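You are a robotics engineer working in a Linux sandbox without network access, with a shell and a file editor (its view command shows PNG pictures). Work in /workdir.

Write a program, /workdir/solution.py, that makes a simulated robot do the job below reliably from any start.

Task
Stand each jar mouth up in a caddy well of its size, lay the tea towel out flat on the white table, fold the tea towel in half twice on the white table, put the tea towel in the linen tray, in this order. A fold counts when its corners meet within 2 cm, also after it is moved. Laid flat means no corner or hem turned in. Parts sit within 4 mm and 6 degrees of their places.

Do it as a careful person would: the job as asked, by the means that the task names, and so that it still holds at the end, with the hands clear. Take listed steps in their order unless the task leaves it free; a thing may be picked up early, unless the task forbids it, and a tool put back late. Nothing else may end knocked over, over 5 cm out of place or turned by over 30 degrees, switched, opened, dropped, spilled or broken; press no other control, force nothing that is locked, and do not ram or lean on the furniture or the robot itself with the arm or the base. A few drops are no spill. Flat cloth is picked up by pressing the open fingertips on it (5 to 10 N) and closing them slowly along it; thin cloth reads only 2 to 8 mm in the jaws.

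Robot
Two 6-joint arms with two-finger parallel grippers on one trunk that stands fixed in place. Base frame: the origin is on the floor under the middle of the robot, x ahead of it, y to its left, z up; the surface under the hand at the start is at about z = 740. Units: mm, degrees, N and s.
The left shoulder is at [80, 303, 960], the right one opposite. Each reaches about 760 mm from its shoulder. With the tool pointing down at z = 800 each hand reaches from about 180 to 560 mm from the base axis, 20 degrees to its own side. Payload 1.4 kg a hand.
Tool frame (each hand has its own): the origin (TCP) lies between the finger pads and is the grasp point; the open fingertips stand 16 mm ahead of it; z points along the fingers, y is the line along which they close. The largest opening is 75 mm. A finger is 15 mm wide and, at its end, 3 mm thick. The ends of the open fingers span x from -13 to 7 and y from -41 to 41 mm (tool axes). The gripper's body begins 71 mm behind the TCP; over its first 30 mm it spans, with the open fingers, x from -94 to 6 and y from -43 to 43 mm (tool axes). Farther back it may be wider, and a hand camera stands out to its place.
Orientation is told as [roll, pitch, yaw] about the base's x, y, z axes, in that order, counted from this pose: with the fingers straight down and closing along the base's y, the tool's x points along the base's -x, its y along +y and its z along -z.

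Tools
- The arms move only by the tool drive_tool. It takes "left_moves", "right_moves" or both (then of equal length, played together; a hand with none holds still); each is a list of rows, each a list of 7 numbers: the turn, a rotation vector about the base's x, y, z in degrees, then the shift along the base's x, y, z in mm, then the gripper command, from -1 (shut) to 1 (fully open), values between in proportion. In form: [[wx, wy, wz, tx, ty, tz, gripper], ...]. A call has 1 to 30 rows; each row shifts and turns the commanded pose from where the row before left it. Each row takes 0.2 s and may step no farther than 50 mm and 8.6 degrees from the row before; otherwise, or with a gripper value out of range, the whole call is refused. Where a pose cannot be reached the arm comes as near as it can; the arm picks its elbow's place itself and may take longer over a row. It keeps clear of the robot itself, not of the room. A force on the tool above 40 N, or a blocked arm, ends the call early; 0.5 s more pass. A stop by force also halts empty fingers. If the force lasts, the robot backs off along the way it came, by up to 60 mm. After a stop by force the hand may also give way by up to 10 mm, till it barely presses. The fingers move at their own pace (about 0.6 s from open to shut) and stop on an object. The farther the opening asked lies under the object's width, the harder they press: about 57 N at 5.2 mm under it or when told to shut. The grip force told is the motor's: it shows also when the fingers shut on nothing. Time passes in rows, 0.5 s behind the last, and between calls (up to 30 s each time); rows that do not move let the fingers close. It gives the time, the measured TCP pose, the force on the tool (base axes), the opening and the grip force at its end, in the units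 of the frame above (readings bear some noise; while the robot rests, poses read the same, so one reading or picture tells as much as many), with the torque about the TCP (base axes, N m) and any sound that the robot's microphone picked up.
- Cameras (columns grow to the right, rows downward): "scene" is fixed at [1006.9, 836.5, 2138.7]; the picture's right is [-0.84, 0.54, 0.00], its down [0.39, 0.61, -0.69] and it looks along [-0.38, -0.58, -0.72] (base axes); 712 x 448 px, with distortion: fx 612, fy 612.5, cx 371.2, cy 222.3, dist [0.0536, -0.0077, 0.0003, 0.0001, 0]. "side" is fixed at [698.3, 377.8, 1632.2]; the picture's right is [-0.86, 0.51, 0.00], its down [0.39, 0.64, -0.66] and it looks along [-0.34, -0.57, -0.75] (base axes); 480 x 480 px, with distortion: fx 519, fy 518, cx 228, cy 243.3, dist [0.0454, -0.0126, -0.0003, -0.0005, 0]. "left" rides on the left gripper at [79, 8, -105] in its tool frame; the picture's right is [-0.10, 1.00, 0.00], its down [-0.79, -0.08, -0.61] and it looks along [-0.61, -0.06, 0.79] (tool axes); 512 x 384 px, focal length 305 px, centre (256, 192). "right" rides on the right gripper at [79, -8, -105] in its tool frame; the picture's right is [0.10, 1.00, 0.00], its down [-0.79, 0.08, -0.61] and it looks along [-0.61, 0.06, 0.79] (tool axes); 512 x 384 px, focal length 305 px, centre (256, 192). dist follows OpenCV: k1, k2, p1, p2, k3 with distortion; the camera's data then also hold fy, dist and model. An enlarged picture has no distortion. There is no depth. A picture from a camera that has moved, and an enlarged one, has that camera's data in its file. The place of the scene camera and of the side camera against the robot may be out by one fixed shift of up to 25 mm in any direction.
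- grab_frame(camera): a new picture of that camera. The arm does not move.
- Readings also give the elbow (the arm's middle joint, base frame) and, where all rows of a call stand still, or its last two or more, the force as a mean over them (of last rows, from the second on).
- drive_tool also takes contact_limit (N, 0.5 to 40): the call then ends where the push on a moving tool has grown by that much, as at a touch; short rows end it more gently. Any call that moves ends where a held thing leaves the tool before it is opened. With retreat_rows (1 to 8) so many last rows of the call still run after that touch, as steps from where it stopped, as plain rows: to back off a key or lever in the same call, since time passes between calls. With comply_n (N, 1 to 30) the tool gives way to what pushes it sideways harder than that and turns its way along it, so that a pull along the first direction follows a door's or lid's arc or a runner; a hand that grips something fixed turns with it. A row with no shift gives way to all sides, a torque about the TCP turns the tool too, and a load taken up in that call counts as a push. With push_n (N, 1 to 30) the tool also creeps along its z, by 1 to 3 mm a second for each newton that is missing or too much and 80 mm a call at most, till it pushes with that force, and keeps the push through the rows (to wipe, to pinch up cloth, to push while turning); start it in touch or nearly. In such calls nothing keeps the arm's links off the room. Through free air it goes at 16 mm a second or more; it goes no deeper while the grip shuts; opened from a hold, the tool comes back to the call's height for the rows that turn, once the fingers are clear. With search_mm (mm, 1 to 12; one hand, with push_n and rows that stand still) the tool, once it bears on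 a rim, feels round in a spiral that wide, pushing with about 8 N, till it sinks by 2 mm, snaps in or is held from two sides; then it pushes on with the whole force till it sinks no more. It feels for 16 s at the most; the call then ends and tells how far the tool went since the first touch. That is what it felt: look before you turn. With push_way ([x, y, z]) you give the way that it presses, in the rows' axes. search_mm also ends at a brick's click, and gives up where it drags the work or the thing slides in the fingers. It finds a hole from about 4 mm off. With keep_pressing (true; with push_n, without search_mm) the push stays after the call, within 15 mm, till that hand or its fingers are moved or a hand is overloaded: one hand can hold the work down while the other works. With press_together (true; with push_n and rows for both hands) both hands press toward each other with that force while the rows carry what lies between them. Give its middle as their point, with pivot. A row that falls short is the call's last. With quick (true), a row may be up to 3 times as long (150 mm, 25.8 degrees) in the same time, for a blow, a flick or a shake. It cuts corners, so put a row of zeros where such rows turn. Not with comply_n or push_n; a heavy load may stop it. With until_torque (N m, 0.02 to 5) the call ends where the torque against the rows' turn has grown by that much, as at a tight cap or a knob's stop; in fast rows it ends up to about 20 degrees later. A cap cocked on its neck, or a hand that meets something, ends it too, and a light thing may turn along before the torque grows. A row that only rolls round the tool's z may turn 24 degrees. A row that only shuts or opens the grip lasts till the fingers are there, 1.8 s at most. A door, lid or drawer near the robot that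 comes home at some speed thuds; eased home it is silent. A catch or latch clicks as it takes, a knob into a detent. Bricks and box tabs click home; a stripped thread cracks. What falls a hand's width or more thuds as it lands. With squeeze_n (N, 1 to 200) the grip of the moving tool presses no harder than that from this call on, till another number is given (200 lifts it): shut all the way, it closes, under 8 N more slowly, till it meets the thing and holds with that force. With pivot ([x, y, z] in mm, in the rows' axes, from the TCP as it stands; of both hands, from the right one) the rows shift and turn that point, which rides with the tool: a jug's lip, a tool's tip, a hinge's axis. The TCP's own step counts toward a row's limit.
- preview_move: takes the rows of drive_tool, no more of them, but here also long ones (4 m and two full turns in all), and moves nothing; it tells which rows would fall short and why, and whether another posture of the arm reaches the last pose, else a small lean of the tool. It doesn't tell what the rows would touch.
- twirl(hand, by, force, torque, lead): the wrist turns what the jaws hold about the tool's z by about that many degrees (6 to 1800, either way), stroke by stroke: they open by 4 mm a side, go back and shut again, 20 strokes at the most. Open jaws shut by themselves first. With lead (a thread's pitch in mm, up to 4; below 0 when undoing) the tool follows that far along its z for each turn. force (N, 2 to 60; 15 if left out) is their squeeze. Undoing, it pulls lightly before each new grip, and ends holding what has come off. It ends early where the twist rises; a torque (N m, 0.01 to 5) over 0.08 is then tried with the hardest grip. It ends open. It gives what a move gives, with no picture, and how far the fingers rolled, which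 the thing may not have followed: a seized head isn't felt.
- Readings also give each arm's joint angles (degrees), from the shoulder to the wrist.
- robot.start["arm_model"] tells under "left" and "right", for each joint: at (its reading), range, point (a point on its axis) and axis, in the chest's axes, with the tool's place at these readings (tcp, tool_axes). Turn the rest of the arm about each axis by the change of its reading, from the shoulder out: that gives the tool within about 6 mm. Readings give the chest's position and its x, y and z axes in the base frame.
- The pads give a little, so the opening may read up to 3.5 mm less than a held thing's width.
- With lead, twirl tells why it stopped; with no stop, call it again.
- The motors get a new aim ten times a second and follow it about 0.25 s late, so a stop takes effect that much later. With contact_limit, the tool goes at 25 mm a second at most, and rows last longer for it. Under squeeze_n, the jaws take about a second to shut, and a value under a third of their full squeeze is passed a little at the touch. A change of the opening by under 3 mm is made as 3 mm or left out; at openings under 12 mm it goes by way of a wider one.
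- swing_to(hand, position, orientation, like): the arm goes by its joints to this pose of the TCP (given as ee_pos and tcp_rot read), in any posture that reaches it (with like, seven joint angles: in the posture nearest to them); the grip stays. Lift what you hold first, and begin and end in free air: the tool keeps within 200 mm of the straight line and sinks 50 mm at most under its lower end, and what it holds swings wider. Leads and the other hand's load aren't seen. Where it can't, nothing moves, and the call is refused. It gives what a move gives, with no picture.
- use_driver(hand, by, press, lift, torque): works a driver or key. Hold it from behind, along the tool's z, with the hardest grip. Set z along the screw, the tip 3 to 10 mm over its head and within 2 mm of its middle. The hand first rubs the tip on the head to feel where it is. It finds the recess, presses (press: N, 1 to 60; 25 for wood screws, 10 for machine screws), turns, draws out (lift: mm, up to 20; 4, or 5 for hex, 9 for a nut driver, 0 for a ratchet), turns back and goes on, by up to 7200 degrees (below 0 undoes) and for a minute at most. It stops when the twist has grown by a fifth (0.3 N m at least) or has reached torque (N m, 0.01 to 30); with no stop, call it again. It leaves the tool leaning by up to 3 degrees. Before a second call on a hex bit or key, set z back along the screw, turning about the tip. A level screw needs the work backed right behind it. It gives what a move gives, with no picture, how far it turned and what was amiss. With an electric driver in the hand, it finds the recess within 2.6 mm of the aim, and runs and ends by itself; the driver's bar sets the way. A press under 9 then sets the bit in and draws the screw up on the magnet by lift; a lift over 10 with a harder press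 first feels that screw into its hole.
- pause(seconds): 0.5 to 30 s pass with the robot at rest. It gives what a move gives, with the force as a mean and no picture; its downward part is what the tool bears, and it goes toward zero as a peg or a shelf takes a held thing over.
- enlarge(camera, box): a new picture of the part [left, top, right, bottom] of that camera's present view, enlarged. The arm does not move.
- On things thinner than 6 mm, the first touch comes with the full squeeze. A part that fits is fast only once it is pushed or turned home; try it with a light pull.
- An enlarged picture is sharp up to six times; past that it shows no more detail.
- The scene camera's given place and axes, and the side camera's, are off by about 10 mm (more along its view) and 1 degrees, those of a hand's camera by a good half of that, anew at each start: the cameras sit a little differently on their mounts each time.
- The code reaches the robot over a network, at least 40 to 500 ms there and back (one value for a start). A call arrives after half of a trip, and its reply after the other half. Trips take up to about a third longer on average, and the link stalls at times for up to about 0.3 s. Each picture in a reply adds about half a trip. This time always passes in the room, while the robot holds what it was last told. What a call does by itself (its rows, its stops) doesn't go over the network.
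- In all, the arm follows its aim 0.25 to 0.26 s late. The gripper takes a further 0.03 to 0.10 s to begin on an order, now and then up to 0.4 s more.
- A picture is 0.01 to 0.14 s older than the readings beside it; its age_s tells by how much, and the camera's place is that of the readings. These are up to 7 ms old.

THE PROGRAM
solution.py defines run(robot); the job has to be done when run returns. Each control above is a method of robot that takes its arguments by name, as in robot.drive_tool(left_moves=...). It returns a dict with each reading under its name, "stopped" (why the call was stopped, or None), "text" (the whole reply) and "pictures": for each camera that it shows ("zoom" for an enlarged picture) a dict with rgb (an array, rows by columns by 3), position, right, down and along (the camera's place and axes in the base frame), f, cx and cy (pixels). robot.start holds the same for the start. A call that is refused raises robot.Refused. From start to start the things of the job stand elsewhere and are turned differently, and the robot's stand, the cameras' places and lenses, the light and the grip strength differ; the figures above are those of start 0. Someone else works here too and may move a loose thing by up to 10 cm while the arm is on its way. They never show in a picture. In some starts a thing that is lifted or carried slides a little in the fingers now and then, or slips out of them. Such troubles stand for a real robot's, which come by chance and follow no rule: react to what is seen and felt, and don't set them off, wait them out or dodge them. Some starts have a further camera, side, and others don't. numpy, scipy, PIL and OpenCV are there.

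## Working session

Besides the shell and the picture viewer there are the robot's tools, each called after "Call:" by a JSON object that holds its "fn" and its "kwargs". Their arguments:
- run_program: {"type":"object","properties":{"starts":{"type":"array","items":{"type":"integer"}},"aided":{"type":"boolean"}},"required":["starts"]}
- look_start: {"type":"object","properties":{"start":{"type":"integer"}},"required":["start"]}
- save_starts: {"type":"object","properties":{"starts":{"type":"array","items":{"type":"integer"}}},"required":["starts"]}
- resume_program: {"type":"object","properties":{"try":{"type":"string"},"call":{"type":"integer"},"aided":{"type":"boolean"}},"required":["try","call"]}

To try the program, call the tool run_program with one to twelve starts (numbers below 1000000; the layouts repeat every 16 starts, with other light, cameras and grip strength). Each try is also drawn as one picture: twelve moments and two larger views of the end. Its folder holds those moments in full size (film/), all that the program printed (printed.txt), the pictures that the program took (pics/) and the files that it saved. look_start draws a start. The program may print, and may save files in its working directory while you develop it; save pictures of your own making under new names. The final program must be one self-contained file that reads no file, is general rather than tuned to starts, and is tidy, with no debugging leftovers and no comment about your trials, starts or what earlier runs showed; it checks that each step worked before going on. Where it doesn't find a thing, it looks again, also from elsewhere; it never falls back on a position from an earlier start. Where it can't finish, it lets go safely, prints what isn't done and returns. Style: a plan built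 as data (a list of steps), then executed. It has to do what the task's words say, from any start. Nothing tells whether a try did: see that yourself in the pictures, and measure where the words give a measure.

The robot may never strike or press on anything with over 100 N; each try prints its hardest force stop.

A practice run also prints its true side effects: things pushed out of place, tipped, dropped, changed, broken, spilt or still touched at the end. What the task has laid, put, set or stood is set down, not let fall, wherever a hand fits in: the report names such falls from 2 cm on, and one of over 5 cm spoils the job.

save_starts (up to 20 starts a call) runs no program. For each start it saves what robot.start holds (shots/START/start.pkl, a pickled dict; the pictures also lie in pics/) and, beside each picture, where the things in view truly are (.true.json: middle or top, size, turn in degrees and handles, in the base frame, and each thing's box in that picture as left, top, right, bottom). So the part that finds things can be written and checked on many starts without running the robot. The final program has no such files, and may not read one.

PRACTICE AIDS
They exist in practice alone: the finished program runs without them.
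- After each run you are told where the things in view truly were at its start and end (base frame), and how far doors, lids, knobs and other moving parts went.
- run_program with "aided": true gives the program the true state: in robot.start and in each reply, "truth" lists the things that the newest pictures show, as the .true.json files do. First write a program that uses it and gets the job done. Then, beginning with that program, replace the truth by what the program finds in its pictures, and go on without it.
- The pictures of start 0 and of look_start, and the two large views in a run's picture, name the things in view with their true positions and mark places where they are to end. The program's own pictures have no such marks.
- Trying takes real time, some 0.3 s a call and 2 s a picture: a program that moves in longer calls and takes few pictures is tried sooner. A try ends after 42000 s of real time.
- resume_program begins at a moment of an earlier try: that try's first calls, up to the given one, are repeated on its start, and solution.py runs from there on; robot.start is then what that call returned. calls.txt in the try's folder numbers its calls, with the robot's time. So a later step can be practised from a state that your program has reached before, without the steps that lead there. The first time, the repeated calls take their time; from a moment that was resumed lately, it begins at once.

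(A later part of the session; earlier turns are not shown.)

```bash
cd /workdir; cat src/72_*.py
```

```text
# ------------------------------------------------------------------------------- hauling the towel

HOVER, NEAR, LOOSE_HOLD = 70.0, 20.0, 20.0
HAND_ANGLES = [np.arange(-75, 76, 15) * DEG, np.arange(-70, 91, 10) * DEG, np.arange(-60, 61, 15) * DEG]
SUBSTEPS, TOP = 6, 4


@dataclass
class Pinch:
    """How the fingers take up cloth and put it down.

    They come down this far open, with their middle `lead` outward of the point at which they meet,
    which lies `depth` inside the cloth. They press with `force`, the outer finger lower by the angle
    `cant`, and stay open by `bulk` at least when they have caught enough. `strictness` tells how much
    the direction in which they close matters, `firmness` how much their slant does and `within` how
    much the place does. They draw the cloth over the table by `drag` and let go at the height `drop`,
    opening as far as at first or to `parting`.
    """
    opening: float
    lead: float
    strictness: float
    within: float
    drop: float
    depth: float = 35.0
    drag: float = 70.0
    force: float = 4.0
    bulk: float = 1.4
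    cant: float = 0.0
    firmness: float = 1.0
    parting: float | None = None


CORNER_PINCH = Pinch(opening=54, lead=27, strictness=3, within=6, drop=28, cant=2.5 * DEG)
TOP_LAYER_PINCH = Pinch(opening=42, lead=0, strictness=3, within=4, drop=25)
MIDDLE_PINCH = Pinch(opening=48, lead=0, strictness=6, within=2.5, drop=13, drag=120, force=7)
RUCK = Pinch(opening=75, lead=0, strictness=12, within=3, drop=0, depth=70, force=14, firmness=3, parting=58)
CREASE_PINCH = Pinch(opening=72, lead=0, strictness=12, within=2.5, drop=10, drag=140, force=8, cant=-3 * DEG)
HOOK = Pinch(opening=44, lead=20, strictness=12, within=1.5, drop=14, depth=20, force=2, cant=58 * DEG, firmness=15, parting=14)
RESTING_TOUCH = Pinch(opening=14, lead=0, strictness=0.1, within=15, drop=0, force=2)
WIDE_TOUCH = Pinch(opening=70, lead=0, strictness=30, within=8, drop=0, force=5, firmness=30)
NUDGE = Pinch(opening=44, lead=0, strictness=40, within=2.5, drop=0, force=12, firmness=30, parting=20)
SCOOP = replace(HOOK, opening=40, lead=40, within=5, drop=16, depth=34, parting=22)


@dataclass
class Pull:
    """What one hand does with the towel.

    The fingers meet at the first point of the track, let go at its last point and then move on by
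    `sweep`. `outward` is the heading of the line of the fingers that is wanted at each point, and
    `flips` are the ways round that the hand may be. By `mark` its camera checks the first point.
    """
    arm: Arm
    kind: Pinch
    track: np.ndarray
    outward: np.ndarray
    sweep: np.ndarray
    mark: Patch | None = None
    flips: tuple = (0.0, np.pi)
    tilt: np.ndarray | float = 0.0
    roll: np.ndarray | float = 0.0

    def attitude(self, outward, tilt, roll, flip, twist, lean, cant):
        wanted = turn_about(2, outward + np.pi / 2 + twist) @ turn_about(0, self.kind.cant + tilt) @ turn_about(2, flip + roll)
        return wanted @ turn_about(0, cant) @ attitude(0, lean)


def cheapest_sequence(costs, axes, weight):
    """The cheapest way through one grid of costs after the other; steps cost their square.

    It never moves along the first axis. Returns the cost and the values of the axes on the way.
    """
    totals = [costs[0]]
    for cost in costs[1:]:
        total = totals[-1]
        for index, axis in enumerate(axes[1:], 1):
            steps = weight * (axis[:, None] - axis) ** 2
            total = np.moveaxis((np.moveaxis(total, index, -1)[..., None] + steps).min(axis=-2), -1, index)
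        totals.append(total + cost)
    grid = np.stack(np.meshgrid(*axes, indexing="ij"), axis=-1).reshape(-1, len(axes))
    way = [grid[totals[-1].argmin()]]
    for total in totals[-2::-1]:
        steps = np.where(grid[:, 0] == way[0][0], weight * norm(grid - way[0]) ** 2, np.inf)
        way.insert(0, grid[(total.ravel() + steps).argmin()])
    return totals[-1].min(), np.array(way)


class Haul:
    """One or two hands pinch the towel, take it along their tracks and let go of it.

    A hand's path has a station every SUBSTEPS: over the first point of its track, at each point,
    at the end of the sweep and over that.
    """

    def __init__(self, station, *pulls):
        self.station, self.rig, self.room = station, station.rig, station.room
        self.pulls, self.arms = {pull.arm: pull for pull in pulls}, [pull.arm for pull in pulls]
        self.paths, costs = {}, {}
        for pull in pulls * len(pulls):
            costs[pull.arm], self.paths[pull.arm] = self.steer(pull)
            self.cost = sum(costs.values())
            if self.cost > 1e3 or len(self.paths) == len(pulls) and self.mutual_gap > 20:
                return
        self.cost += 1e3 * (self.mutual_gap < 8)

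    def gap(self, arm, joints, other, index):
        return gap_between(arm, joints, other, self.paths[other][index], [self.pulls[a].kind.opening for a in (arm, other)])

    @property
    def mutual_gap(self):
        arm, other = self.arms[0], self.arms[-1]
        return np.inf if arm is other else self.gap(arm, self.paths[arm], other, slice(None)).min()

    def steer(self, pull):
        """The cost and the joint path of the best attitudes of a hand along its track."""
        arm, other, kind = pull.arm, self.rig.other(pull.arm), pull.kind
        spot, beyond = pull.track[0] + kind.lead * heading(pull.outward[0]), pull.track[-1] + pull.sweep
        tips = np.vstack([spot + HOVER * UP, spot, pull.track[1:], beyond, beyond + HOVER * UP])
        wanted = np.pad(np.column_stack(np.broadcast_arrays(pull.outward, pull.tilt, pull.roll)), ((1, 2), (0, 0)), mode="edge")
        axes, costs = [np.array(pull.flips), *HAND_ANGLES], []
        flip, twist, lean, cant = np.meshgrid(*axes, indexing="ij")
        for index, tip in enumerate(tips):
            joints = arm.reach_tip(tip, pull.attitude(*wanted[index], flip, twist, lean, cant))
            margin = 6 + 2 * arm.slack(joints) / DEG
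            usable = (margin > 6) & ((index != 1) | (cant == 0))
            for opening in np.linspace(kind.opening, 0, 4 if index == 1 else 1):
                margin[usable] = np.minimum(margin[usable], self.room.clearance(arm, joints[usable], opening) - 4)
            usable &= margin > 0
            if not usable.any():
                return np.inf, None
            if other in self.paths:
                gaps = self.gap(arm, joints[usable], other, index * SUBSTEPS)
                margin[usable] = np.minimum(margin[usable], np.maximum(gaps - 14, (gaps - 14) / 6))
            posture = kind.strictness * twist ** 2 + kind.firmness * (cant ** 2 + 0.3 * lean ** 2)
            posture *= 3 if index in (1, len(tips) - 3) else 0.3
            costs.append(np.where(usable, 3 * np.exp(-np.maximum(margin, -20) / 7) + posture, 1e4))
        cost, angles = cheapest_sequence(costs, axes, 2.0)
        stations = np.arange(len(tips)) * SUBSTEPS
        steps = resample(np.column_stack([tips, wanted, angles]), stations, np.arange(stations[-1] + 1))
        path = arm.reach_tip(steps[:, :3], pull.attitude(*steps[:, 3:].T))
        is_sound = (arm.slack(path).min() > -2.5 * DEG and abs(np.diff(path, axis=0)).max() < 20 * DEG
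                    and self.room.clearance(arm, path, kind.opening).min() > 2)
        return cost + 1e3 * (not is_sound), path

    def posture(self, arm, station, shift=0.0):
        """An arm's posture at a station of its path, with the hand shifted."""
        return arm.shift_tip(self.paths[arm][station * SUBSTEPS - (station < 0)], shift)

    @property
    def turn(self):
        """The angle by which the haul turns the towel."""
        one, *others = self.pulls.values()
        headings = bearing(one.track - others[0].track) if others else one.outward
        return headings[-1] - headings[0]

    @property
    def lay(self):
        """The way in which the haul lays the towel down."""
        track = self.pulls[self.arms[-1]].track
        return unit(at_height(track[-1] - track[-3], 0.0))

    def hover(self, arms):
        for arm in arms:
            arm.opening = self.pulls[arm].kind.opening
            self.station.travel(arm, self.paths[arm][0], rest=2)

    def sight(self, arm):
        """How far the cloth lies beside where a hand expects it, as far as its camera can tell."""
        mark = self.pulls[arm].mark
        if not mark:
            return np.zeros(3)
        view = self.station.look(self.station.cameras[arm.name])
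        findings = [replace(mark, corner=mark.corner + rise * UP).locate(view) for rise in range(-9, 10, 3)]
        match, shift = max(findings, key=lambda finding: finding[0])
        return shift * (match > 0.6)

    def shift(self, arm, shift, first=0):
        self.paths[arm][first:] = arm.shift_tip(self.paths[arm][first:], shift)

    def approach(self, towel):
        station = self.station
        station.park(*[arm for arm in station.arms if arm not in self.arms] or self.arms[1:])
        self.hover(self.arms)
        if any(map(towel.has_moved, station.watch(surroundings(towel.outline, 60)))):
            raise Trouble("the tea towel has been moved")
        for arm in self.arms:
            self.shift(arm, self.sight(arm))

    def press(self, arms, force):
        """Presses open fingertips on their spots; those that come down beside them try again."""
        shifts = {arm: np.zeros(3) for arm in arms}
        for attempt in range(4):
            self.rig.follow({arm: straight(arm, arm.joints, self.posture(arm, 1, shift + NEAR * UP))
                             for arm, shift in shifts.items()}, speed=0.4, rest=0)
            self.rig.follow({arm: [self.posture(arm, 1, shift - 3 * UP)] for arm, shift in shifts.items()},
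                            speed=0.15, press=force, rest=2)
            misses = {arm: at_height(arm.tip - arm.tip_at(self.posture(arm, 1)), 0.0) for arm in shifts}
            shifts = {arm: shifts[arm] - 0.8 * miss for arm, miss in misses.items()
                      if norm(miss) > self.pulls[arm].kind.within + attempt}
            if not shifts:
                return

    def shut(self, aims, opening=0.0):
        """Closes jaws at some aims, going on when the gathering cloth is taken for a slip."""
        for _ in range(3):
            with suppress(Slip):
                self.rig.send({arm: [aim] * 2 for arm, aim in aims.items()}, [opening] * 2)
                return

    def scoop(self, arm, length):
        """Runs the lower finger of a hand that lies on its side over the table and under the cloth."""
        pull = self.pulls[arm]
        path = [self.posture(arm, 1, -way * heading(pull.outward[0])) for way in np.linspace(0, length, 4)[1:]]
        self.rig.follow({arm: path}, speed=0.12, press=pull.kind.force, rest=2, sliding=True)

    def clamp(self, arm, forward):
        """Shuts that hand, going on forward so that its upper finger comes straight down and does not rake the cloth."""
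        across = arm.pose[1][:, 1]
        shift = -0.45 * arm.opening * np.sign(across[2]) * across - forward * heading(self.pulls[arm].outward[0])
        with suppress(Slip):
            self.rig.follow({arm: [arm.shift_tip(arm.joints, shift)]}, speed=0.15, opening=4.0)
        self.shut({arm: arm.aim})
        if arm.width < self.pulls[arm].kind.bulk:
            raise Trouble("the finger does not get under the towel")

    def ramp(self, arm, opening):
        """Moves the jaws slowly, and the hand not at all."""
        with suppress(Slip):
            self.rig.send({arm: [arm.aim] * 4}, np.linspace(arm.opening, opening, 5)[1:])

    def lift(self, arms, height):
        with suppress(Slip):
            self.rig.follow({arm: [arm.shift_tip(arm.joints, height * UP)] for arm in arms}, rest=2)

    def gather(self, arms, kind):
        """Closes pressed fingers slowly along the cloth, keeping up the push."""
        aims = {}
        for arm in arms:
            tool = arm.pose[1]
            line = at_height(tool[:, 1], 0.0) * (tool[:, 1] @ heading(self.pulls[arm].outward[0]))
            canted = arm.reach_tip(arm.tip, tilted(0.6 * kind.cant * line) @ tool)
            aims[arm] = arm.aim + np.outer(np.linspace(0.3, 1, 5), arm.shift_tip(canted, -kind.lead * line) - arm.joints)
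        with suppress(Slip):
            self.rig.send(aims, np.linspace(kind.opening, LOOSE_HOLD, 5))
        for opening in (LOOSE_HOLD, 0.0):
            self.shut({arm: aim[-1] for arm, aim in aims.items()}, opening)

    def pinch(self, arms):
        """Takes up the cloth, trying again and harder where the fingers catch too little."""
        kind = self.pulls[arms[0]].kind
        for attempt in range(4):
            self.press(arms, kind.force + 1.5 * attempt)
            self.gather(arms, kind)
            self.lift(arms, 10)
            arms = [arm for arm in arms if arm.width < kind.bulk]
            if not arms:
                return
            self.rig.follow({arm: [self.posture(arm, 1, NEAR * UP)] for arm in arms}, speed=0.3)
            self.rig.set_jaws(dict.fromkeys(arms, kind.opening))
        raise Trouble("the fingers do not catch the towel")

    def advance(self, first, last, speed=0.6):
        """Follows a part of the paths; cloth that slips from one hand in the air is still laid down by the other."""
        parts = {arm: path[first:last + 1] for arm, path in self.paths.items()}
        try:
            self.rig.follow(parts, speed, rest=2)
        except Slip:
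            reached = first + sum(norm(part - arm.joints) for arm, part in parts.items()).argmin()
            if reached < 2.5 * SUBSTEPS:
                raise
            self.advance(reached, last, speed)

    def span(self, index):
        return norm(np.subtract(*(arm.tip_at(path[index]) for arm, path in self.paths.items())))

    def stretch(self, first, last):
        """Parts the hands along their paths till the cloth holds them back, and keeps them that far apart."""
        one, two = self.arms
        steps = int(np.clip(np.ceil((self.span(last) - self.span(first)) / 25), 1, last - first))
        for index in np.linspace(first, last, steps + 1)[1:].round().astype(int):
            self.advance(index, index, speed=0.3)
            if self.span(index) - norm(one.tip - two.tip) > 22:
                break
        inward = unit(two.tip - one.tip) * max(self.span(last) - norm(one.tip - two.tip), 0) / 2
        self.shift(one, inward, last)
        self.shift(two, -inward, last)

    def carry(self):
        first, top = 2 * SUBSTEPS, (TOP + 1) * SUBSTEPS
        if len(self.arms) == 2:
            self.advance(first, top)
            first = top + SUBSTEPS
            self.stretch(top, first)
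        self.advance(first, -2 * SUBSTEPS - 1)
        self.rig.settle({arm: self.posture(arm, -2) for arm in self.arms}, within=6, tries=1)

    def release(self, arms):
        self.rig.set_jaws({arm: self.pulls[arm].kind.parting or self.pulls[arm].kind.opening for arm in arms})
        self.rig.follow({arm: self.paths[arm][-2 * SUBSTEPS:] for arm in arms}, speed=0.35)

    def rise(self, arms):
        """Takes the fingertips straight up off the cloth."""
        with suppress(Slip):
            self.rig.follow({arm: arm.shift_tip(np.tile(arm.joints, (3, 1)), np.outer([15, 40, HOVER], UP)) for arm in arms}, speed=0.4)

    def run(self, towel):
        self.approach(towel)
        self.pinch(self.arms)
        self.carry()
        self.release(self.arms)


class Spreading(Haul):
    """How far the hands can part shows only in the air, so the lay is planned anew there."""

    def refitted(self, pull, last):
        """A pull along the hand's present path, but lower if the hands are as far apart as on a long hem."""
        track, top, floor = pull.track.copy(), pull.track[TOP, 2], pull.track[-1, 2]
        track[TOP + 1:] = pull.arm.tip_at(self.paths[pull.arm][last:-2 * SUBSTEPS:SUBSTEPS])
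        if self.span(last) + 2 * pull.kind.depth > (TOWEL_WIDTH + TOWEL_LENGTH) / 2:
            track[TOP + 1:, 2] -= (track[TOP + 1:, 2] - floor) * (top - TABLE_Z - TOWEL_WIDTH) / (top - floor)
        return replace(pull, track=track)

    def stretch(self, first, last):
        parted = {arm: path.copy() for arm, path in self.paths.items()}
        super().stretch(first, last)
        anew = Haul(self.station, *(self.refitted(pull, last) for pull in self.pulls.values()))
        if anew.cost < 1e3 and all(abs(path[last] - arm.joints).max() < 60 * DEG for arm, path in anew.paths.items()):
            self.paths = anew.paths
        elif self.mutual_gap < 8:
            self.paths = parted
            self.rig.set_jaws({self.arms[0]: CORNER_PINCH.opening})


class Hooking(Haul):
    """The second hand pushes the open side of the towel up into a low arch, so that the first can put a finger under all layers."""

    def run(self, towel):
        hook, helper = self.arms
        self.approach(towel)
        self.press([hook], HOOK.force)
        self.press([helper], RUCK.force)
        self.ramp(helper, RUCK.parting)
        self.scoop(hook, 32)
        self.clamp(hook, 0)
        self.rise([helper])


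class Doubling(Haul):
    """Lifts the halved towel by its middle line. A pinch at its open side would shift the layers,
    so the first hand hooks it there; the second then pinches the crease."""

    def __init__(self, station, hook, pinch, hooking):
        super().__init__(station, hook, pinch)
        self.hooking, self.cost = hooking, self.cost + hooking.cost

    def gather(self, arms, kind):
        """The stiff crease is pushed up into an arch, and that is gripped clear of the table."""
        (arm,) = arms
        self.ramp(arm, kind.opening / 2)
        raised = arm.shift_tip(arm.joints, 10 * UP)
        with suppress(Slip):
            self.rig.follow({arm: [(arm.joints + raised) / 2]})
            self.rig.settle({arm: raised}, within=3, tries=3)
        self.shut({arm: arm.aim})

    def run(self, towel):
        hook, helper = self.arms
        self.hooking.run(towel)
        self.shift(hook, hook.tip_at(self.hooking.posture(hook, 1)) - hook.tip_at(self.posture(hook, 1)))
        self.hover([helper])
        self.shift(helper, self.sight(helper))
        self.pinch([helper])
        self.carry()
        self.release([hook])
        self.release([helper])


class Towing(Haul):
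    """One hand that lies on its side draws the folded towel by its second crease."""

    def run(self, towel):
        (arm,) = self.arms
        self.approach(towel)
        self.press([arm], SCOOP.force)
        self.scoop(arm, 24)
        self.clamp(arm, 25)
        self.advance(2 * SUBSTEPS, -2 * SUBSTEPS - 1, speed=0.4)
        self.rig.settle({arm: self.posture(arm, -2)}, within=4, tries=2)
        self.release([arm])


class Slide(Haul):
    """Fingertips that rest on the towel move all its layers over the table together."""

    def run(self, towel):
        force = self.pulls[self.arms[0]].kind.force
        self.approach(towel)
        self.press(self.arms, force)
        self.rig.follow({arm: path[SUBSTEPS:-2 * SUBSTEPS] for arm, path in self.paths.items()},
                        speed=0.4, press=force, rest=2, sliding=True)
        self.rise(self.arms)


class Nudge(Haul):
    """One finger pins the layers that stick out, while the other draws the uppermost one towards it."""

    def run(self, towel):
        (arm,) = self.arms
        self.approach(towel)
        self.press([arm], NUDGE.force)
        self.ramp(arm, NUDGE.parting)
        self.rise([arm])


@dataclass
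class Option:
    """A haul that is not worked out yet, with a rough cost."""
    cost: float
    pulls: list
    make: Callable = Haul

    def __lt__(self, other):
        return self.cost < other.cost


def best_haul(station, options, enough=5):
    """The best of the first few options that the arms can carry out."""
    found = []
    for option in sorted(options):
        haul = option.make(station, *option.pulls)
        if haul.cost < 1e3:
            found.append((option.cost + haul.cost, haul))
        if len(found) == enough:
            break
    return min(found, key=lambda pair: pair[0], default=(0, None))[1]
```

```bash
cd /workdir; cat src/74_*.py src/80_plan.py
```

```text
# -------------------------------------------------------------- spreading, folding and putting away

GRIP_INWARD, SLIDE_LAG = 13.0, 7 * DEG
CREASE_ROLL, DRAG_COSTS, SPAN_COSTS = 6.0, {70: 0, 30: 10}, {433: 0, 330: 14}
TRUE_CORNER, ALIGNED, NOTCHED = 7.5, 9.5, 20.0
HOOK_ABOVE = np.array([25, 21, 18, 16, 15, 15, 14, 10, 7, 5, 5])
HOOK_AHEAD = np.array([0, 4, 8, 8, 8, 8, 8, 10, 14, 18, 18])
HOOK_TILT = np.array([0, 2, 16, 26, 26, 26, 26, 26, 20, 14, 12]) * DEG
HOOK_ROLL = np.array([0, 0, 18, 45, 65, 65, 65, 67, 73, 82, 85]) * DEG


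def reach_cost(room, arm, points):
    """Roughly how awkward it is for a hand to work at some points."""
    radius = norm((points - arm.base)[..., :2])
    free = [room.free_space(at_height(points, z)) - needed for z, needed in ((TABLE_Z + 50, 25), (TRUNK_BOTTOM + 25, 35))]
    return 3 * np.exp(-np.min([*free, (625 - radius) / 3, (radius - 190) / 2], axis=0).clip(min=-200) / 15)


def working_cost(room, arms, points):
    """Roughly how awkward it is for one or two hands to work at their points at the same time."""
    cost = sum(reach_cost(room, arm, spots) for arm, spots in zip(arms, points))
    if len(arms) == 2:
        forearms = ([(spots + share * (arm.base - spots))[..., :2] for share in (0, 0.22, 0.45)]
                    for arm, spots in zip(arms, points))
        cost += 3 * np.exp((140 - np.min([norm(a - b) for a, b in itertools.product(*forearms)], axis=0)) / 35)
        line, middle = points[0] - points[1], (points[0] + points[1]) / 2
        best_line = np.pi / 2 - 0.7 * bearing(middle)
        cost += (wrap(bearing(line) - best_line, np.pi) * 600 / (norm(line) + 1)) ** 2
    return cost


def hook_cost(arm, point, inward):
    """How awkward it is for a hand to lie on its side at a point, with its fingers pointing `inward`."""
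    spoke = (point - arm.base)[..., :2]
    beyond = np.minimum(abs(norm(spoke) - 455) - 160, 200)
    return (wrap(arm.side * (bearing(spoke) - bearing(inward)) - 66 * DEG) / (12 * DEG)) ** 2 + 4 * np.exp(beyond / 25)


def far_cost(arm, point, line, reach):
    """How awkward it is to pinch along a line beyond `reach`, where the hand has to lean, which it can only across that line."""
    spoke = at_height(point - arm.base, 0.0)
    return 3 * np.exp(np.minimum(norm(spoke) - reach - 100 * norm(np.cross(unit(spoke), unit(line))), 200) / 25)


def crowding_cost(gaps):
    """How awkward it is for the towel to lie with such gaps between its outline and all else."""
    return 3 * np.exp((12.0 - gaps.min(axis=-1).astype(float)) / 15)


def best_places(room, outline, facing, cost_of, count=5):
    """Poses (cost, middle, axes) for a shape on the table: clear of all else, and little turned.

    The outline is given in the shape's own axes, which now have the heading `facing`. `cost_of`
    is handed a function that places such points in all poses, and gives the further cost of each.
    """
    middles, axes = table_points(room.table, 20), turn_about(2, np.arange(0, 360, 10) * DEG)
    middles = middles[room.open_table(middles) > 70]

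    def placed(points):
        return middles[:, None, None] + at_height(points, 0.0) @ np.swapaxes(axes, 1, 2)

    grid = Grid(room.table.middle, 800, 5)
    gaps = sample(np.float32(room.open_table(at_height(grid.points, TABLE_Z))), grid.to_cells(placed(outline)), -300)
    costs = crowding_cost(gaps) + 1.5 * wrap(bearing(axes[..., 0]) - facing) ** 2 + cost_of(placed)
    for _ in range(count if len(middles) else 0):
        spot, turn = np.unravel_index(costs.argmin(), costs.shape)
        yield costs[spot, turn], middles[spot], axes[turn]
        costs[np.outer(norm(middles - middles[spot]) < 50, axes[:, :, 0] @ axes[turn, :, 0] > 0.9)] = np.inf


def laying_track(start, end, way, hang, kind):
    """Lifts cloth that hangs this far clear of the table, halts there, then trails it down taut along `way`."""
    heights = [hang + 20, hang - 6, *kind.drop + (hang - kind.drop) * np.array([0.78, 0.45, 0.04, 0])]
    descent = end - np.outer([1, 0.94, 0.6, 0.32, 0.1, 0], (hang + kind.drag) * way) + np.outer(heights, UP)
    rise = np.array([[0, 0], [0.02, 0.12], [0.22, 0.45], [0.58, 0.8], [1, 1]])
    return np.vstack([start + (descent[0] - start) * rise[:, [0, 0, 1]], descent])


def round_shoulder(arm, track):
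    """The track with its rise bent round an arm's shoulder, and the angle by which the arm swivels."""
    ends, track = at_height(track[[0, TOP]] - arm.base, 0.0), track.copy()
    swivels, radii = (np.interp([0.28, 0.62], (0, 1), values) for values in (bearing(ends), norm(ends)))
    track[2:TOP] = at_height(arm.base + heading(swivels) * np.maximum(radii, 390)[:, None], track[2:TOP, 2] + 30)
    return track, np.diff(bearing(ends))[0]


def laying_pulls(arms, kind, grips, outwards, along, track, way, span=None):
    """The pulls that take a held line along a track and turn it across `way`, and a cost for crossed arms and wide turns."""
    track, swivel = round_shoulder(arms[0], track) if len(arms) == 1 else (track, 0.0)
    places, turn = (grips - grips.mean(axis=0)) @ along, swivel + wrap(bearing(left_of(way)) - bearing(along) - swivel)
    parted = places * span / np.ptp(places) if span else places
    turns, is_past_top = np.interp(np.arange(len(track)), [1, TOP], [0, turn]), np.arange(len(track)) > TOP
    line = heading(bearing(along) + turns)
    pulls = [Pull(arm, kind, track + line * np.where(is_past_top, late, early)[:, None], bearing(outward) + turns,
                  (12 if span else 28) * way + 6 * np.sign(late) * line[-1] + 11 * UP)
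             for arm, outward, early, late in zip(arms, outwards, places, parted)]
    twisting = np.exp((abs(turn) - 100 * DEG) / (5 * DEG)) * (len(arms) == 2)
    return pulls, np.exp(5 * (line @ unit(arms[0].base - arms[-1].base)).max()) + twisting


def lays(station, grips, outwards, along, size, kind, span=None, hook=None):
    """Ways to pinch the towel at some points, lift it and lay it on the table with the held line leading.

    The cloth comes to lie left of that line, which runs `along`, and is expected to have this size,
    along the line and across it. With a `span`, two hands pull it taut and part by that much at most.
    `hook` is the number of the hand that lies on its side, if one does.
    """
    room, front, options = station.room, size[1] / 2, []
    hang = np.hypot(size[1], size[0] / 2 * (len(grips) == 1)) - (18 if kind is MIDDLE_PINCH else GRIP_INWARD)
    outline = rectangle_outline((front + kind.drag / 2, size[0] / 2), 0, 40, None, 0).points - [0.2 * kind.drag, 0, 0]

    def cost_of(arms, placed):
        sides = np.linspace(-0.5, 0.5, len(arms)) * (span or np.ptp(grips @ along))
        stops = [placed([(x, y) for x in (front, -front, front - hang - kind.drag)]) for y in sides]
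        cost, ends = working_cost(room, arms, stops).sum(axis=-1), placed([(front - 15, 0), (15 - front, 0)])
        if hook is not None:
            cost += hook_cost(arms[hook], stops[hook], stops[1 - hook] - stops[hook]).mean(axis=-1)
        elif kind is not MIDDLE_PINCH and (size[0] > size[1] or len(arms) == 1):
            cost += working_cost(room, station.arms, [ends, ends[..., ::-1, :]]).min(axis=-1)
        return cost

    for arms in itertools.permutations(station.arms, len(grips)):
        if hook is not None and arms[hook].side * (grips[hook] - grips[1 - hook])[1] < 0:
            continue
        for placing, middle, axes in best_places(room, outline, bearing(along) - np.pi / 2, partial(cost_of, arms)):
            way = axes[:, 0]
            track = laying_track(grips.mean(axis=0), middle + (front - 18) * way, way, hang, kind)
            pulls, crossing = laying_pulls(arms, kind, grips, outwards, along, track, way, span)
            options.append(Option(working_cost(room, arms, grips) + placing + crossing, pulls))
    return options


def corner_grip(towel, corners, end, along, inward, depth):
    """Where and towards which side to pinch the end from which a hem runs `along`, and the true corner there, if any."""
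    for corner in corners:
        hems = corner.hems[np.argsort(corner.hems @ -along)]
        if norm(corner.corner - end) < 30 and hems[0] @ along > 0.85:
            return at_height(corner.corner + [depth, GRIP_INWARD] @ hems, TABLE_Z), -hems[0], replace(corner, half=48)
    x, y = np.array([along, inward]) @ (towel.points - end).T
    across = y[(abs(x - depth) < 8) & (y > -25)].min(initial=25) + GRIP_INWARD
    return end + across * inward + along * (x[(abs(y - across) < 6) & (x > -25)].min(initial=25) + depth), -along, None


def hem_spreads(station, towel, corners, hem, kind):
    """Ways to hang the towel from the ends of a straight stretch of its outline, and to lay it down.

    Unless it shows which side of the towel that is, there is room for either.
    """
    along = unit(hem.end - hem.start)
    grips, outwards, marks = zip(*(corner_grip(towel, corners, end, way * along, left_of(along), kind.depth)
                                   for end, way in ((hem.start, 1), (hem.end, -1))))
    is_long = norm(hem.end - hem.start) > TOWEL_WIDTH + 15
    is_short = not is_long and ((towel.outline - hem.start) @ left_of(along)).max() > TOWEL_WIDTH + 35
    size = np.where([is_short, is_long], TOWEL_WIDTH, TOWEL_LENGTH)
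    options = lays(station, np.array(grips), outwards, unit(grips[1] - grips[0]), size, kind, size[0] - 2 * kind.depth + 30)
    for option in options:
        for pull, mark in zip(option.pulls, marks):
            pull.mark = mark
    return options


def tip_spreads(station, towel, tips):
    """Ways to stretch the towel between two of its tips or, by one tip, to bring it within reach of both hands."""
    kind, outwards = replace(TOP_LAYER_PINCH, strictness=0.5), np.array([towel.outward(tip, 70) for tip in tips])
    grips = tips - kind.depth * outwards
    if len(tips) == 1:
        return lays(station, grips, outwards, left_of(outwards[0]), (TOWEL_WIDTH / 2, TOWEL_LENGTH), kind)
    return [Option(option.cost + penalty, option.pulls, Spreading) for order in ([0, 1], [1, 0]) for span, penalty in SPAN_COSTS.items()
            for option in lays(station, grips[order], outwards[order], unit(grips[order[1]] - grips[order[0]]),
                               (span + 5, TOWEL_WIDTH), kind, span)]


def spreads(station, towel, kind, true_corners, shunned, wanted):
    """Lists of ways to open the towel, the most promising first. They take it at the `wanted` points and not at the `shunned` ones."""
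    def count(points, ends):
        return sum((norm(points - end) < 75).sum() for end in ends)

    def cost(hem):
        ends = hem.start, hem.end
        return hem.flaw / 8 - 25 * hem.alignment + 8 * min(count(shunned, [end]) for end in ends) - 12 * count(wanted, ends)

    hems = [hem for hem in towel.hems() if hem.alignment > 0.3 and 160 < norm(hem.end - hem.start) < 1.05 * TOWEL_LENGTH]
    yield [Option(option.cost + cost(hem) + penalty, option.pulls, Spreading) for hem in hems for drag, penalty in DRAG_COSTS.items()
           for option in hem_spreads(station, towel, true_corners, hem, replace(kind, drag=drag))]
    pairs = sorted(itertools.combinations(towel.tips(), 2), key=lambda pair: -norm(pair[0] - pair[1]))
    for tips in [pair for pair in pairs if not all(count(shunned, [tip]) for tip in pair)][:3] + [[tip] for tip in towel.tips()]:
        yield tip_spreads(station, towel, np.array(tips))


def middle_lines(corners):
    """The shorter middle line of an oblong, either way round: its ends, its direction and the size of the half."""
    sides = side_lengths(corners)
    for side in np.argsort(sides)[:2]:
        first, second, third, fourth = np.roll(corners, -side, axis=0)
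        ends = np.array([first + fourth, second + third]) / 2
        yield ends, unit(ends[1] - ends[0]), (sides[side], sides[side - 1] / 2)


def halvings(station, oblong):
    """Ways to halve the flat towel: lifted by its middle line and pulled taut, it hangs and lies down folded."""
    options = []
    for ends, along, size in middle_lines(oblong.corners):
        inwards, across = np.array([along, -along]), left_of(along)
        for option in lays(station, ends + 18 * inwards, [across] * 2, along, size, MIDDLE_PINCH, size[0] - 14):
            for pull, end, inward in zip(option.pulls, ends, inwards):
                pull.mark = Patch(at_height(end - 5 * CHECK * across, CLOTH_Z), np.array([across, inward]), oblong.pale, (5 * CHECK, 26))
            options.append(option)
    return options


def hook_pull(pull, pinch):
    """A pull made over for a hook. The crease forms ahead of it, and the other hand has cloth gathered in its jaws."""
    line = unit(at_height(pull.track - pinch.track, 0.0))
    ahead = left_of(line) * np.sign(left_of(line[-1]) @ pull.sweep)
    track = pull.track + np.outer(HOOK_ABOVE, UP) + HOOK_AHEAD[:, None] * ahead
    track[:2, 2] = TABLE_Z + np.array([21, 18])
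    sense = np.sign(left_of(line[-1]) @ ahead[-1])
    return Pull(pull.arm, HOOK, track, np.unwrap(bearing(line)), 45 * line[-1] + 14 * UP, tilt=HOOK_TILT, roll=-sense * HOOK_ROLL)


def hooking_pulls(hook, helper):
    """The pulls that bring a hook to the start of its own, under the arch that the helper pushes up."""
    start, outward = hook.track[[0, 0]], hook.outward[[0, 0]]
    spots = at_height(start + (RUCK.depth - HOOK.depth) * hook.mark.hems[1] + CREASE_ROLL * hook.mark.hems[0], CLOTH_Z + LAYER)
    return (Pull(hook.arm, HOOK, start, outward, 0 * UP, hook.mark, hook.flips),
            Pull(helper, RUCK, spots, outward + np.pi / 2, 0 * UP, replace(hook.mark, spot=(4 * CHECK, RUCK.depth))))


def doublings(station, oblong):
    """Ways to fold the halved towel again by its middle line, laying it away from the robot with the hook's camera behind."""
    ends, along, size = max(middle_lines(oblong.corners), key=lambda line: -left_of(line[1])[0])
    order, near, options, hooking = np.argsort(ends @ oblong.creases[0]), left_of(along), [], None
    edge, inward = ends[order[0]], unit(ends[order[1]] - ends[order[0]])
    mark = Patch(at_height(edge + 4 * CHECK * near, CLOTH_Z + 3), np.array([-near, inward]), oblong.pale, (4 * CHECK, 26))
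    grips = ends + np.outer(np.array([HOOK.depth, 42])[order] * [1, -1], along) + CREASE_ROLL * near
    for drag, penalty in ((CREASE_PINCH.drag, 0), (70, 8)):
        for option in lays(station, grips, [near] * 2, along, size, replace(CREASE_PINCH, drag=drag), size[0] - 40, order[0]):
            pinch = replace(option.pulls[order[1]], mark=replace(mark, spot=(4 * CHECK, 140)))
            hook = replace(hook_pull(option.pulls[order[0]], pinch), mark=mark, flips=(np.pi * (near @ left_of(inward) < 0),))
            hooking = hooking or Hooking(station, *hooking_pulls(hook, pinch.arm))
            if hooking.cost > 1e3:
                return []
            options.append(Option(option.cost + penalty, [hook, pinch, hooking], Doubling))
    return options


def nudges(station, ledge, layers):
    """Ways to draw the uppermost of some layers out over a ledge."""
    top, pin, opening = ledge.top, min(ledge.width - 5, 26), min(NUDGE.parting + 1.3 * ledge.width, NUDGE.opening)
    spot = top.corner + [opening / 2 + 1.5 - pin, ledge.place] @ top.hems - layers * LAYER / 2 * UP
    pull = partial(Pull, kind=replace(NUDGE, opening=opening, cant=layers * LAYER / 2 / opening), track=np.array([spot] * 2), sweep=10 * UP,
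                   outward=np.full(2, bearing(-top.hems[0])), mark=replace(top, spot=(45, 45), half=42))
    return [Option(reach_cost(station.room, arm, spot), [pull(arm)], Nudge) for arm in station.arms]


def towings(station, oblong):
    """Ways to tow the folded towel over a long side of the tray and into it, by the middle of its second crease."""
    tray, front = station.room.tray, oblong.creases[-1]
    edge = at_height(oblong.middle + oblong.half[0] * front, station.room.floor(oblong.middle))
    way = tray.axes[:, 1] * np.sign(tray.axes[:, 1] @ (tray.middle - oblong.middle + 100 * front))
    start, end = edge - SCOOP.depth * front, at_height(tray.middle, TRAY_FLOOR) + (oblong.half[0] - 22) * way
    curve = CubicHermiteSpline([0, 1], [start, end], norm(end - start) * np.array([front, way]))
    shares = [0, 0.07, 0.15, 0.3, 0.47, 0.64, 0.79, 0.91, 1]
    track = curve(shares) + np.outer([19, 24, 38, 47, 47, 46, 40, 30, SCOOP.drop], UP)
    headings, tilts = np.unwrap(bearing(curve(shares, 1))), np.array([0, 0, 0, -3, -8, -14, -20, -26, -30]) * DEG
    return [Option(reach_cost(station.room, arm, track).max(), [Pull(arm, SCOOP, track, headings, 8 * way + 14 * UP, tilt=tilts)], Towing)
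            for arm in station.arms if np.ptp(headings) < 50 * DEG]


def halving_cost(station, placed):
    """How awkward it is to halve the flat towel."""
    spots = [placed([(x, 0)]) for x in (TOWEL_WIDTH / 2 - 20, 20 - TOWEL_WIDTH / 2)]
    return 2 * np.min([working_cost(station.room, arms, spots).sum(axis=-1) for arms in itertools.permutations(station.arms)], axis=0)


def towing_cost(station, placed):
    """How crooked the way into the tray is for the folded towel."""
    tray, middle, edge = station.room.tray, placed([(0, 0)])[..., 0, :], placed([(TOWEL_WIDTH / 4, 0)])[..., 0, :]
    onward = bearing(tray.middle - edge)
    return 25 * (wrap(onward - bearing(edge - middle)) ** 2 + wrap(onward - bearing(tray.axes[:, 1]), np.pi) ** 2)


def doubling_cost(offset, station, placed):
    """How awkward it is to fold the halved towel, whose upper layer lies off by `offset` along its own y.

    The fold shifts that layer towards the robot at the far corner, so it had best lie off the other way.
    """
    costs = []
    for hook, helper in itertools.permutations(station.arms):
        spots = [(-70, 0), (55, 0), (55, 100), (-45, 80), (-110, 30), (-200, 50), (-200, -40), (-290, 50), (-290, -40)]
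        edge, crease, beside, peel, entry, *hand = np.moveaxis(placed(spots * np.array([1, -hook.side])), -2, 0)
        inward, room_for_hand = crease - edge, station.room.free_space(at_height(hand, TABLE_Z + 75)).min(axis=0)
        costs.append(sum(hook_cost(hook, point, inward) / 2 for point in (edge, entry))
                     + far_cost(helper, crease, beside - crease, 545) + far_cost(helper, peel, inward, 510)
                     + sum(reach_cost(station.room, helper, point) for point in (crease, peel)) + 3 * np.exp((30 - room_for_hand) / 20))
    return np.min(costs, axis=0) + 1.2 * (abs(offset) + np.diff(placed([(0, offset), (0, 0)]), axis=-2)[..., 0, 0])


def resting_pulls(station, oblong, middles, turns):
    """Pulls that move the towel along with some middles and turns.

    One hand does it for four layers, which turn less than it does. A single layer is kept taut by its diagonal.
    """
    facing, half = bearing(oblong.axes[:, 0]), oblong.half - 25
    if len(oblong.creases) == 2:
        yield from ([Pull(arm, WIDE_TOUCH, middles, facing + np.pi / 2 + 1.15 * turns, 10 * UP)] for arm in station.arms)
        return
    for angle in np.arange(0, 360, 15) * DEG if len(oblong.creases) else bearing(square([-1, 1]) * half).ravel():
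        radius, headings = (half / (abs(heading(angle)[:2]) + 1e-6)).min(), facing + angle + turns
        spokes = heading(headings) * (radius + (5 + 4 * len(oblong.creases)) * np.sign(np.arange(len(turns))))[:, None]
        yield [Pull(arm, RESTING_TOUCH, track, (headings + headings.mean() + np.pi) / 2, 10 * UP)
               for arm, track in zip(station.arms, [middles + spokes, middles - spokes])]


def better_places(station, oblong, ways, cost_of, gain):
    """Up to two poses (cost, middle, axes) in which the towel lies better for one of the `ways`, by `gain` at least."""
    def haul_cost(moved):
        haul = best_haul(station, sorted(ways(station, moved))[:8], enough=2)
        return haul.cost / 2 if haul else np.inf

    def placed(points):
        return oblong.middle + at_height(points, 0.0) @ oblong.axes.T

    outline, places, present = rectangle_outline(oblong.half, 0, 40, None, 0).points, [], haul_cost(oblong)
    limit = cost_of(station, placed) + min(crowding_cost(station.room.open_table(placed(outline))), 10) + present - gain
    for cost, *pose in best_places(station.room, outline, bearing(oblong.axes[:, 0]), partial(cost_of, station), 30):
        if cost + min(present, 10) > limit or len(places) == 2:
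            break
        cost += haul_cost(oblong.moved(*pose))
        places += [(cost, *pose)] * int(cost < limit)
    return places


def slides(station, oblong, places, part):
    """Ways to slide and turn the towel to one of some places, or a part of the way there."""
    room, options, shares = station.room, [], np.linspace(0, 1, 6)
    middle, facing, outline = oblong.middle, bearing(oblong.axes[:, 0]), rectangle_outline(oblong.half, 0, 40, None, 0).points
    for placing, goal, goal_axes in places:
        turn = np.clip(part * wrap(bearing(goal_axes[:, 0]) - facing), -95 * DEG, 95 * DEG)
        turns, middles = shares * (turn + np.clip(turn, -SLIDE_LAG, SLIDE_LAG)), middle + np.outer(part * shares, goal - middle)
        swept = middles[:, None] + outline @ np.swapaxes(turn_about(2, facing + turns), 1, 2)
        placing += 3 * np.exp(-room.open_table(swept).min() / 10)
        for pulls in resting_pulls(station, oblong, middles, turns):
            arms, tracks = [pull.arm for pull in pulls], [pull.track for pull in pulls]
            crossing = np.exp(-5 * unit(tracks[0] - tracks[-1])[:, 1].min())
            options.append(Option(placing + crossing + working_cost(room, arms, tracks).max(), pulls, Slide))
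    return sorted(options)[:40]


@dataclass
class Shape:
    """The creases of an oblong, its least and greatest short and long sides, and how ragged it may be."""
    creases: int
    least: tuple
    most: tuple
    raggedness: float

    def fits(self, towel, slack=0):
        return ((towel.sides + slack > self.least) & (towel.sides - slack < self.most)).all() and towel.raggedness - slack < self.raggedness


FLAT = Shape(0, (296, 374), (325, 404), 17)
HALVED = Shape(1, (175, 295), (205, 328), 20)
QUARTERED = Shape(2, (125, 165), (177, 215), 24)


class TowelWork:
    """The steps with the towel. After each haul it is looked at anew; its `ways` are kept as an Oblong wants them."""

    def __init__(self, station):
        self.station, self.held, self.ways = station, np.zeros((0, 3)), np.zeros((1, 3))
        self.allowed_flaw, self.offset = TRUE_CORNER, 0.0

    @cached_property
    def towel(self):
        return see_towel(self.station, self.station.room.towel)

    @property
    def oblong(self):
        return Oblong(self.towel.corners, self.ways)

    def corners(self):
        """The corners that lie flat on the table, and the places of those that do not; none unless the towel is nearly open."""
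        found = single_corners(self.station, self.towel) if FLAT.fits(self.towel, slack=12) else []
        return ([corner for corner, flaw in found if flaw < self.allowed_flaw],
                np.reshape([corner.corner for corner, flaw in found if flaw >= self.allowed_flaw], (-1, 3)))

    def lies_flat(self):
        if not FLAT.fits(self.towel) or len(self.corners()[0]) < 4:
            return False
        self.ways = unit(sum(corner.pale for corner in self.corners()[0]))[None]
        return True

    def is_folded(self, shape, slack=0):
        return len(self.ways) == shape.creases + 1 and shape.fits(self.towel, slack)

    def haul(self, choices):
        """Carries out the best haul from the first list of ways that has a feasible one; returns it if it goes through."""
        station, towel = self.station, self.towel
        haul = next(filter(None, (best_haul(station, options) for options in choices)), None)
        del self.towel
        if not haul:
            raise Trouble("the tea towel is out of reach")
        repeats = min((norm(self.held - pull.track[0]) < 75).sum() for pull in haul.pulls.values())
        self.held, station.room.towel = np.zeros((0, 3)), table_points(station.room.table)[:, :2]
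        try:
            haul.run(towel)
        except Trouble:
            station.let_go()
            return None
        tracks = [pull.track[min(TOP + 2, len(pull.track) - 2):] for pull in haul.pulls.values()]
        self.held = at_height([track[-1] for track in tracks] * (repeats + 1), TABLE_Z)
        self.ways = self.ways @ turn_about(2, -haul.turn)
        laid = surroundings(np.linspace(tracks[0], tracks[-1], 6), 70)[:, :2]
        station.room.towel = towel.footprint if isinstance(haul, Nudge) else laid
        return haul

    def haul_in_place(self, ways, cost_of, patience):
        """Carries out one of the `ways`, or else a slide, if the towel lies awkwardly for them."""
        station, oblong = self.station, self.oblong
        self.ways, slide = oblong.ways, partial(slides, station, oblong, better_places(station, oblong, ways, cost_of, 3.0 * 1.8 ** patience))
        return self.haul(choice() for choice in (partial(slide, 1), partial(slide, 0.5), partial(ways, station, oblong)))

    def fold(self, ways, cost_of, patience):
        haul = self.haul_in_place(ways, cost_of, patience)
        if haul and not isinstance(haul, Slide):
            self.ways = np.vstack([self.ways, haul.lay])
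        return haul

    def align(self, shape):
        """Nudges the top layer of the folded towel till it covers those under it, as long as that helps."""
        station, totals = self.station, []
        while self.is_folded(shape, slack=18):
            corners = [see_corner(station, patch) for patch in self.oblong.loose_corners(station.room.floor(self.oblong.middle))]
            ledges = [ledge for corner in corners for ledge in corner.ledges()]
            widest = max(ledges, key=lambda ledge: ledge.width)
            totals.append(sum(ledge.width for ledge in ledges))
            options = nudges(station, widest, 2 ** shape.creases)
            if max(corner.notch for corner in corners) > NOTCHED:
                break
            if widest.width > ALIGNED and totals[-1] < min(totals[:-2], default=np.inf) - 3 and best_haul(station, options):
                self.haul([options])
            elif self.is_folded(shape) and widest.width < 18:
                self.offset = np.clip(sum(ledge.width * ledge.top.hems[0] for ledge in ledges) @ self.oblong.axes[:, 1], -12, 12)
                return
            else:
                break
        raise Trouble("the corners of the folded tea towel do not meet")

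    def spread(self):
        """A towel that lies in a heap with a straight outline is taken by its top layer every other time."""
        is_peeling = False
        for _ in range(12):
            if self.lies_flat():
                return
            true_corners, flawed = self.corners()
            self.allowed_flaw += 0.5 * FLAT.fits(self.towel)
            is_peeling = not is_peeling and self.towel.area < 0.62 * TOWEL_AREA and self.towel.raggedness < 30
            self.haul(spreads(self.station, self.towel, TOP_LAYER_PINCH if is_peeling else CORNER_PINCH, true_corners, self.held, flawed))
        if not self.lies_flat():
            raise Trouble("the tea towel does not come to lie flat")

    def halve(self):
        for attempt in range(5):
            if self.lies_flat():
                self.fold(halvings, halving_cost, attempt)
        self.align(HALVED)

    def quarter(self):
        for attempt in range(6):
            if self.is_folded(HALVED, slack=18) and not self.fold(doublings, partial(doubling_cost, self.offset), attempt):
                self.align(HALVED)
        self.align(QUARTERED)

    def stow(self):
        station, room = self.station, self.station.room
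        for attempt in range(9):
            locate_tray(station, station.overlook(station.arms, room.tray.middle + square_steps(240, 60)))
            if not self.is_folded(QUARTERED, slack=18):
                raise Trouble("the folds have come apart")
            if room.tray.outside(self.towel.outline).max() < 0:
                self.align(QUARTERED)
                return
            self.haul_in_place(towings, towing_cost, attempt)
        raise Trouble("the tea towel does not lie within the tray")


# ---------------------------------------------------------------------------------------- the plan

@dataclass
class Step:
    """A part of the job. If it fails and has tries left, the work goes on `back` steps before it."""
    aim: str
    action: Callable
    tries: int = 1
    back: int = 0


def make_plan(station):
    towel = TowelWork(station)
    return [
        Step("find the things on the table", partial(survey, station), tries=3),
        Step("stand the jars in the caddy", partial(stand_jars, station)),
        Step("lay the tea towel out flat", towel.spread, tries=2),
        Step("fold the tea towel in half", towel.halve, tries=4, back=1),
        Step("fold the tea towel in half again", towel.quarter, tries=3, back=2),
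        Step("put the tea towel in the linen tray", towel.stow, tries=3, back=3),
        Step("take the hands clear", station.park, tries=2),
    ]


def run(robot):
    station = Station(robot)
    plan, done = make_plan(station), 0
    while done < len(plan):
        step = plan[done]
        try:
            step.action()
            done += 1
        except (Trouble, ValueError, IndexError, cv2.error) as trouble:
            step.tries -= 1
            with suppress(Trouble):
                station.let_go()
                station.park()
            if not step.tries:
                print(f"Not done: {'; '.join(step.aim for step in plan[done:-1] or plan[-1:])} ({trouble}).")
                return
            done -= step.back
```

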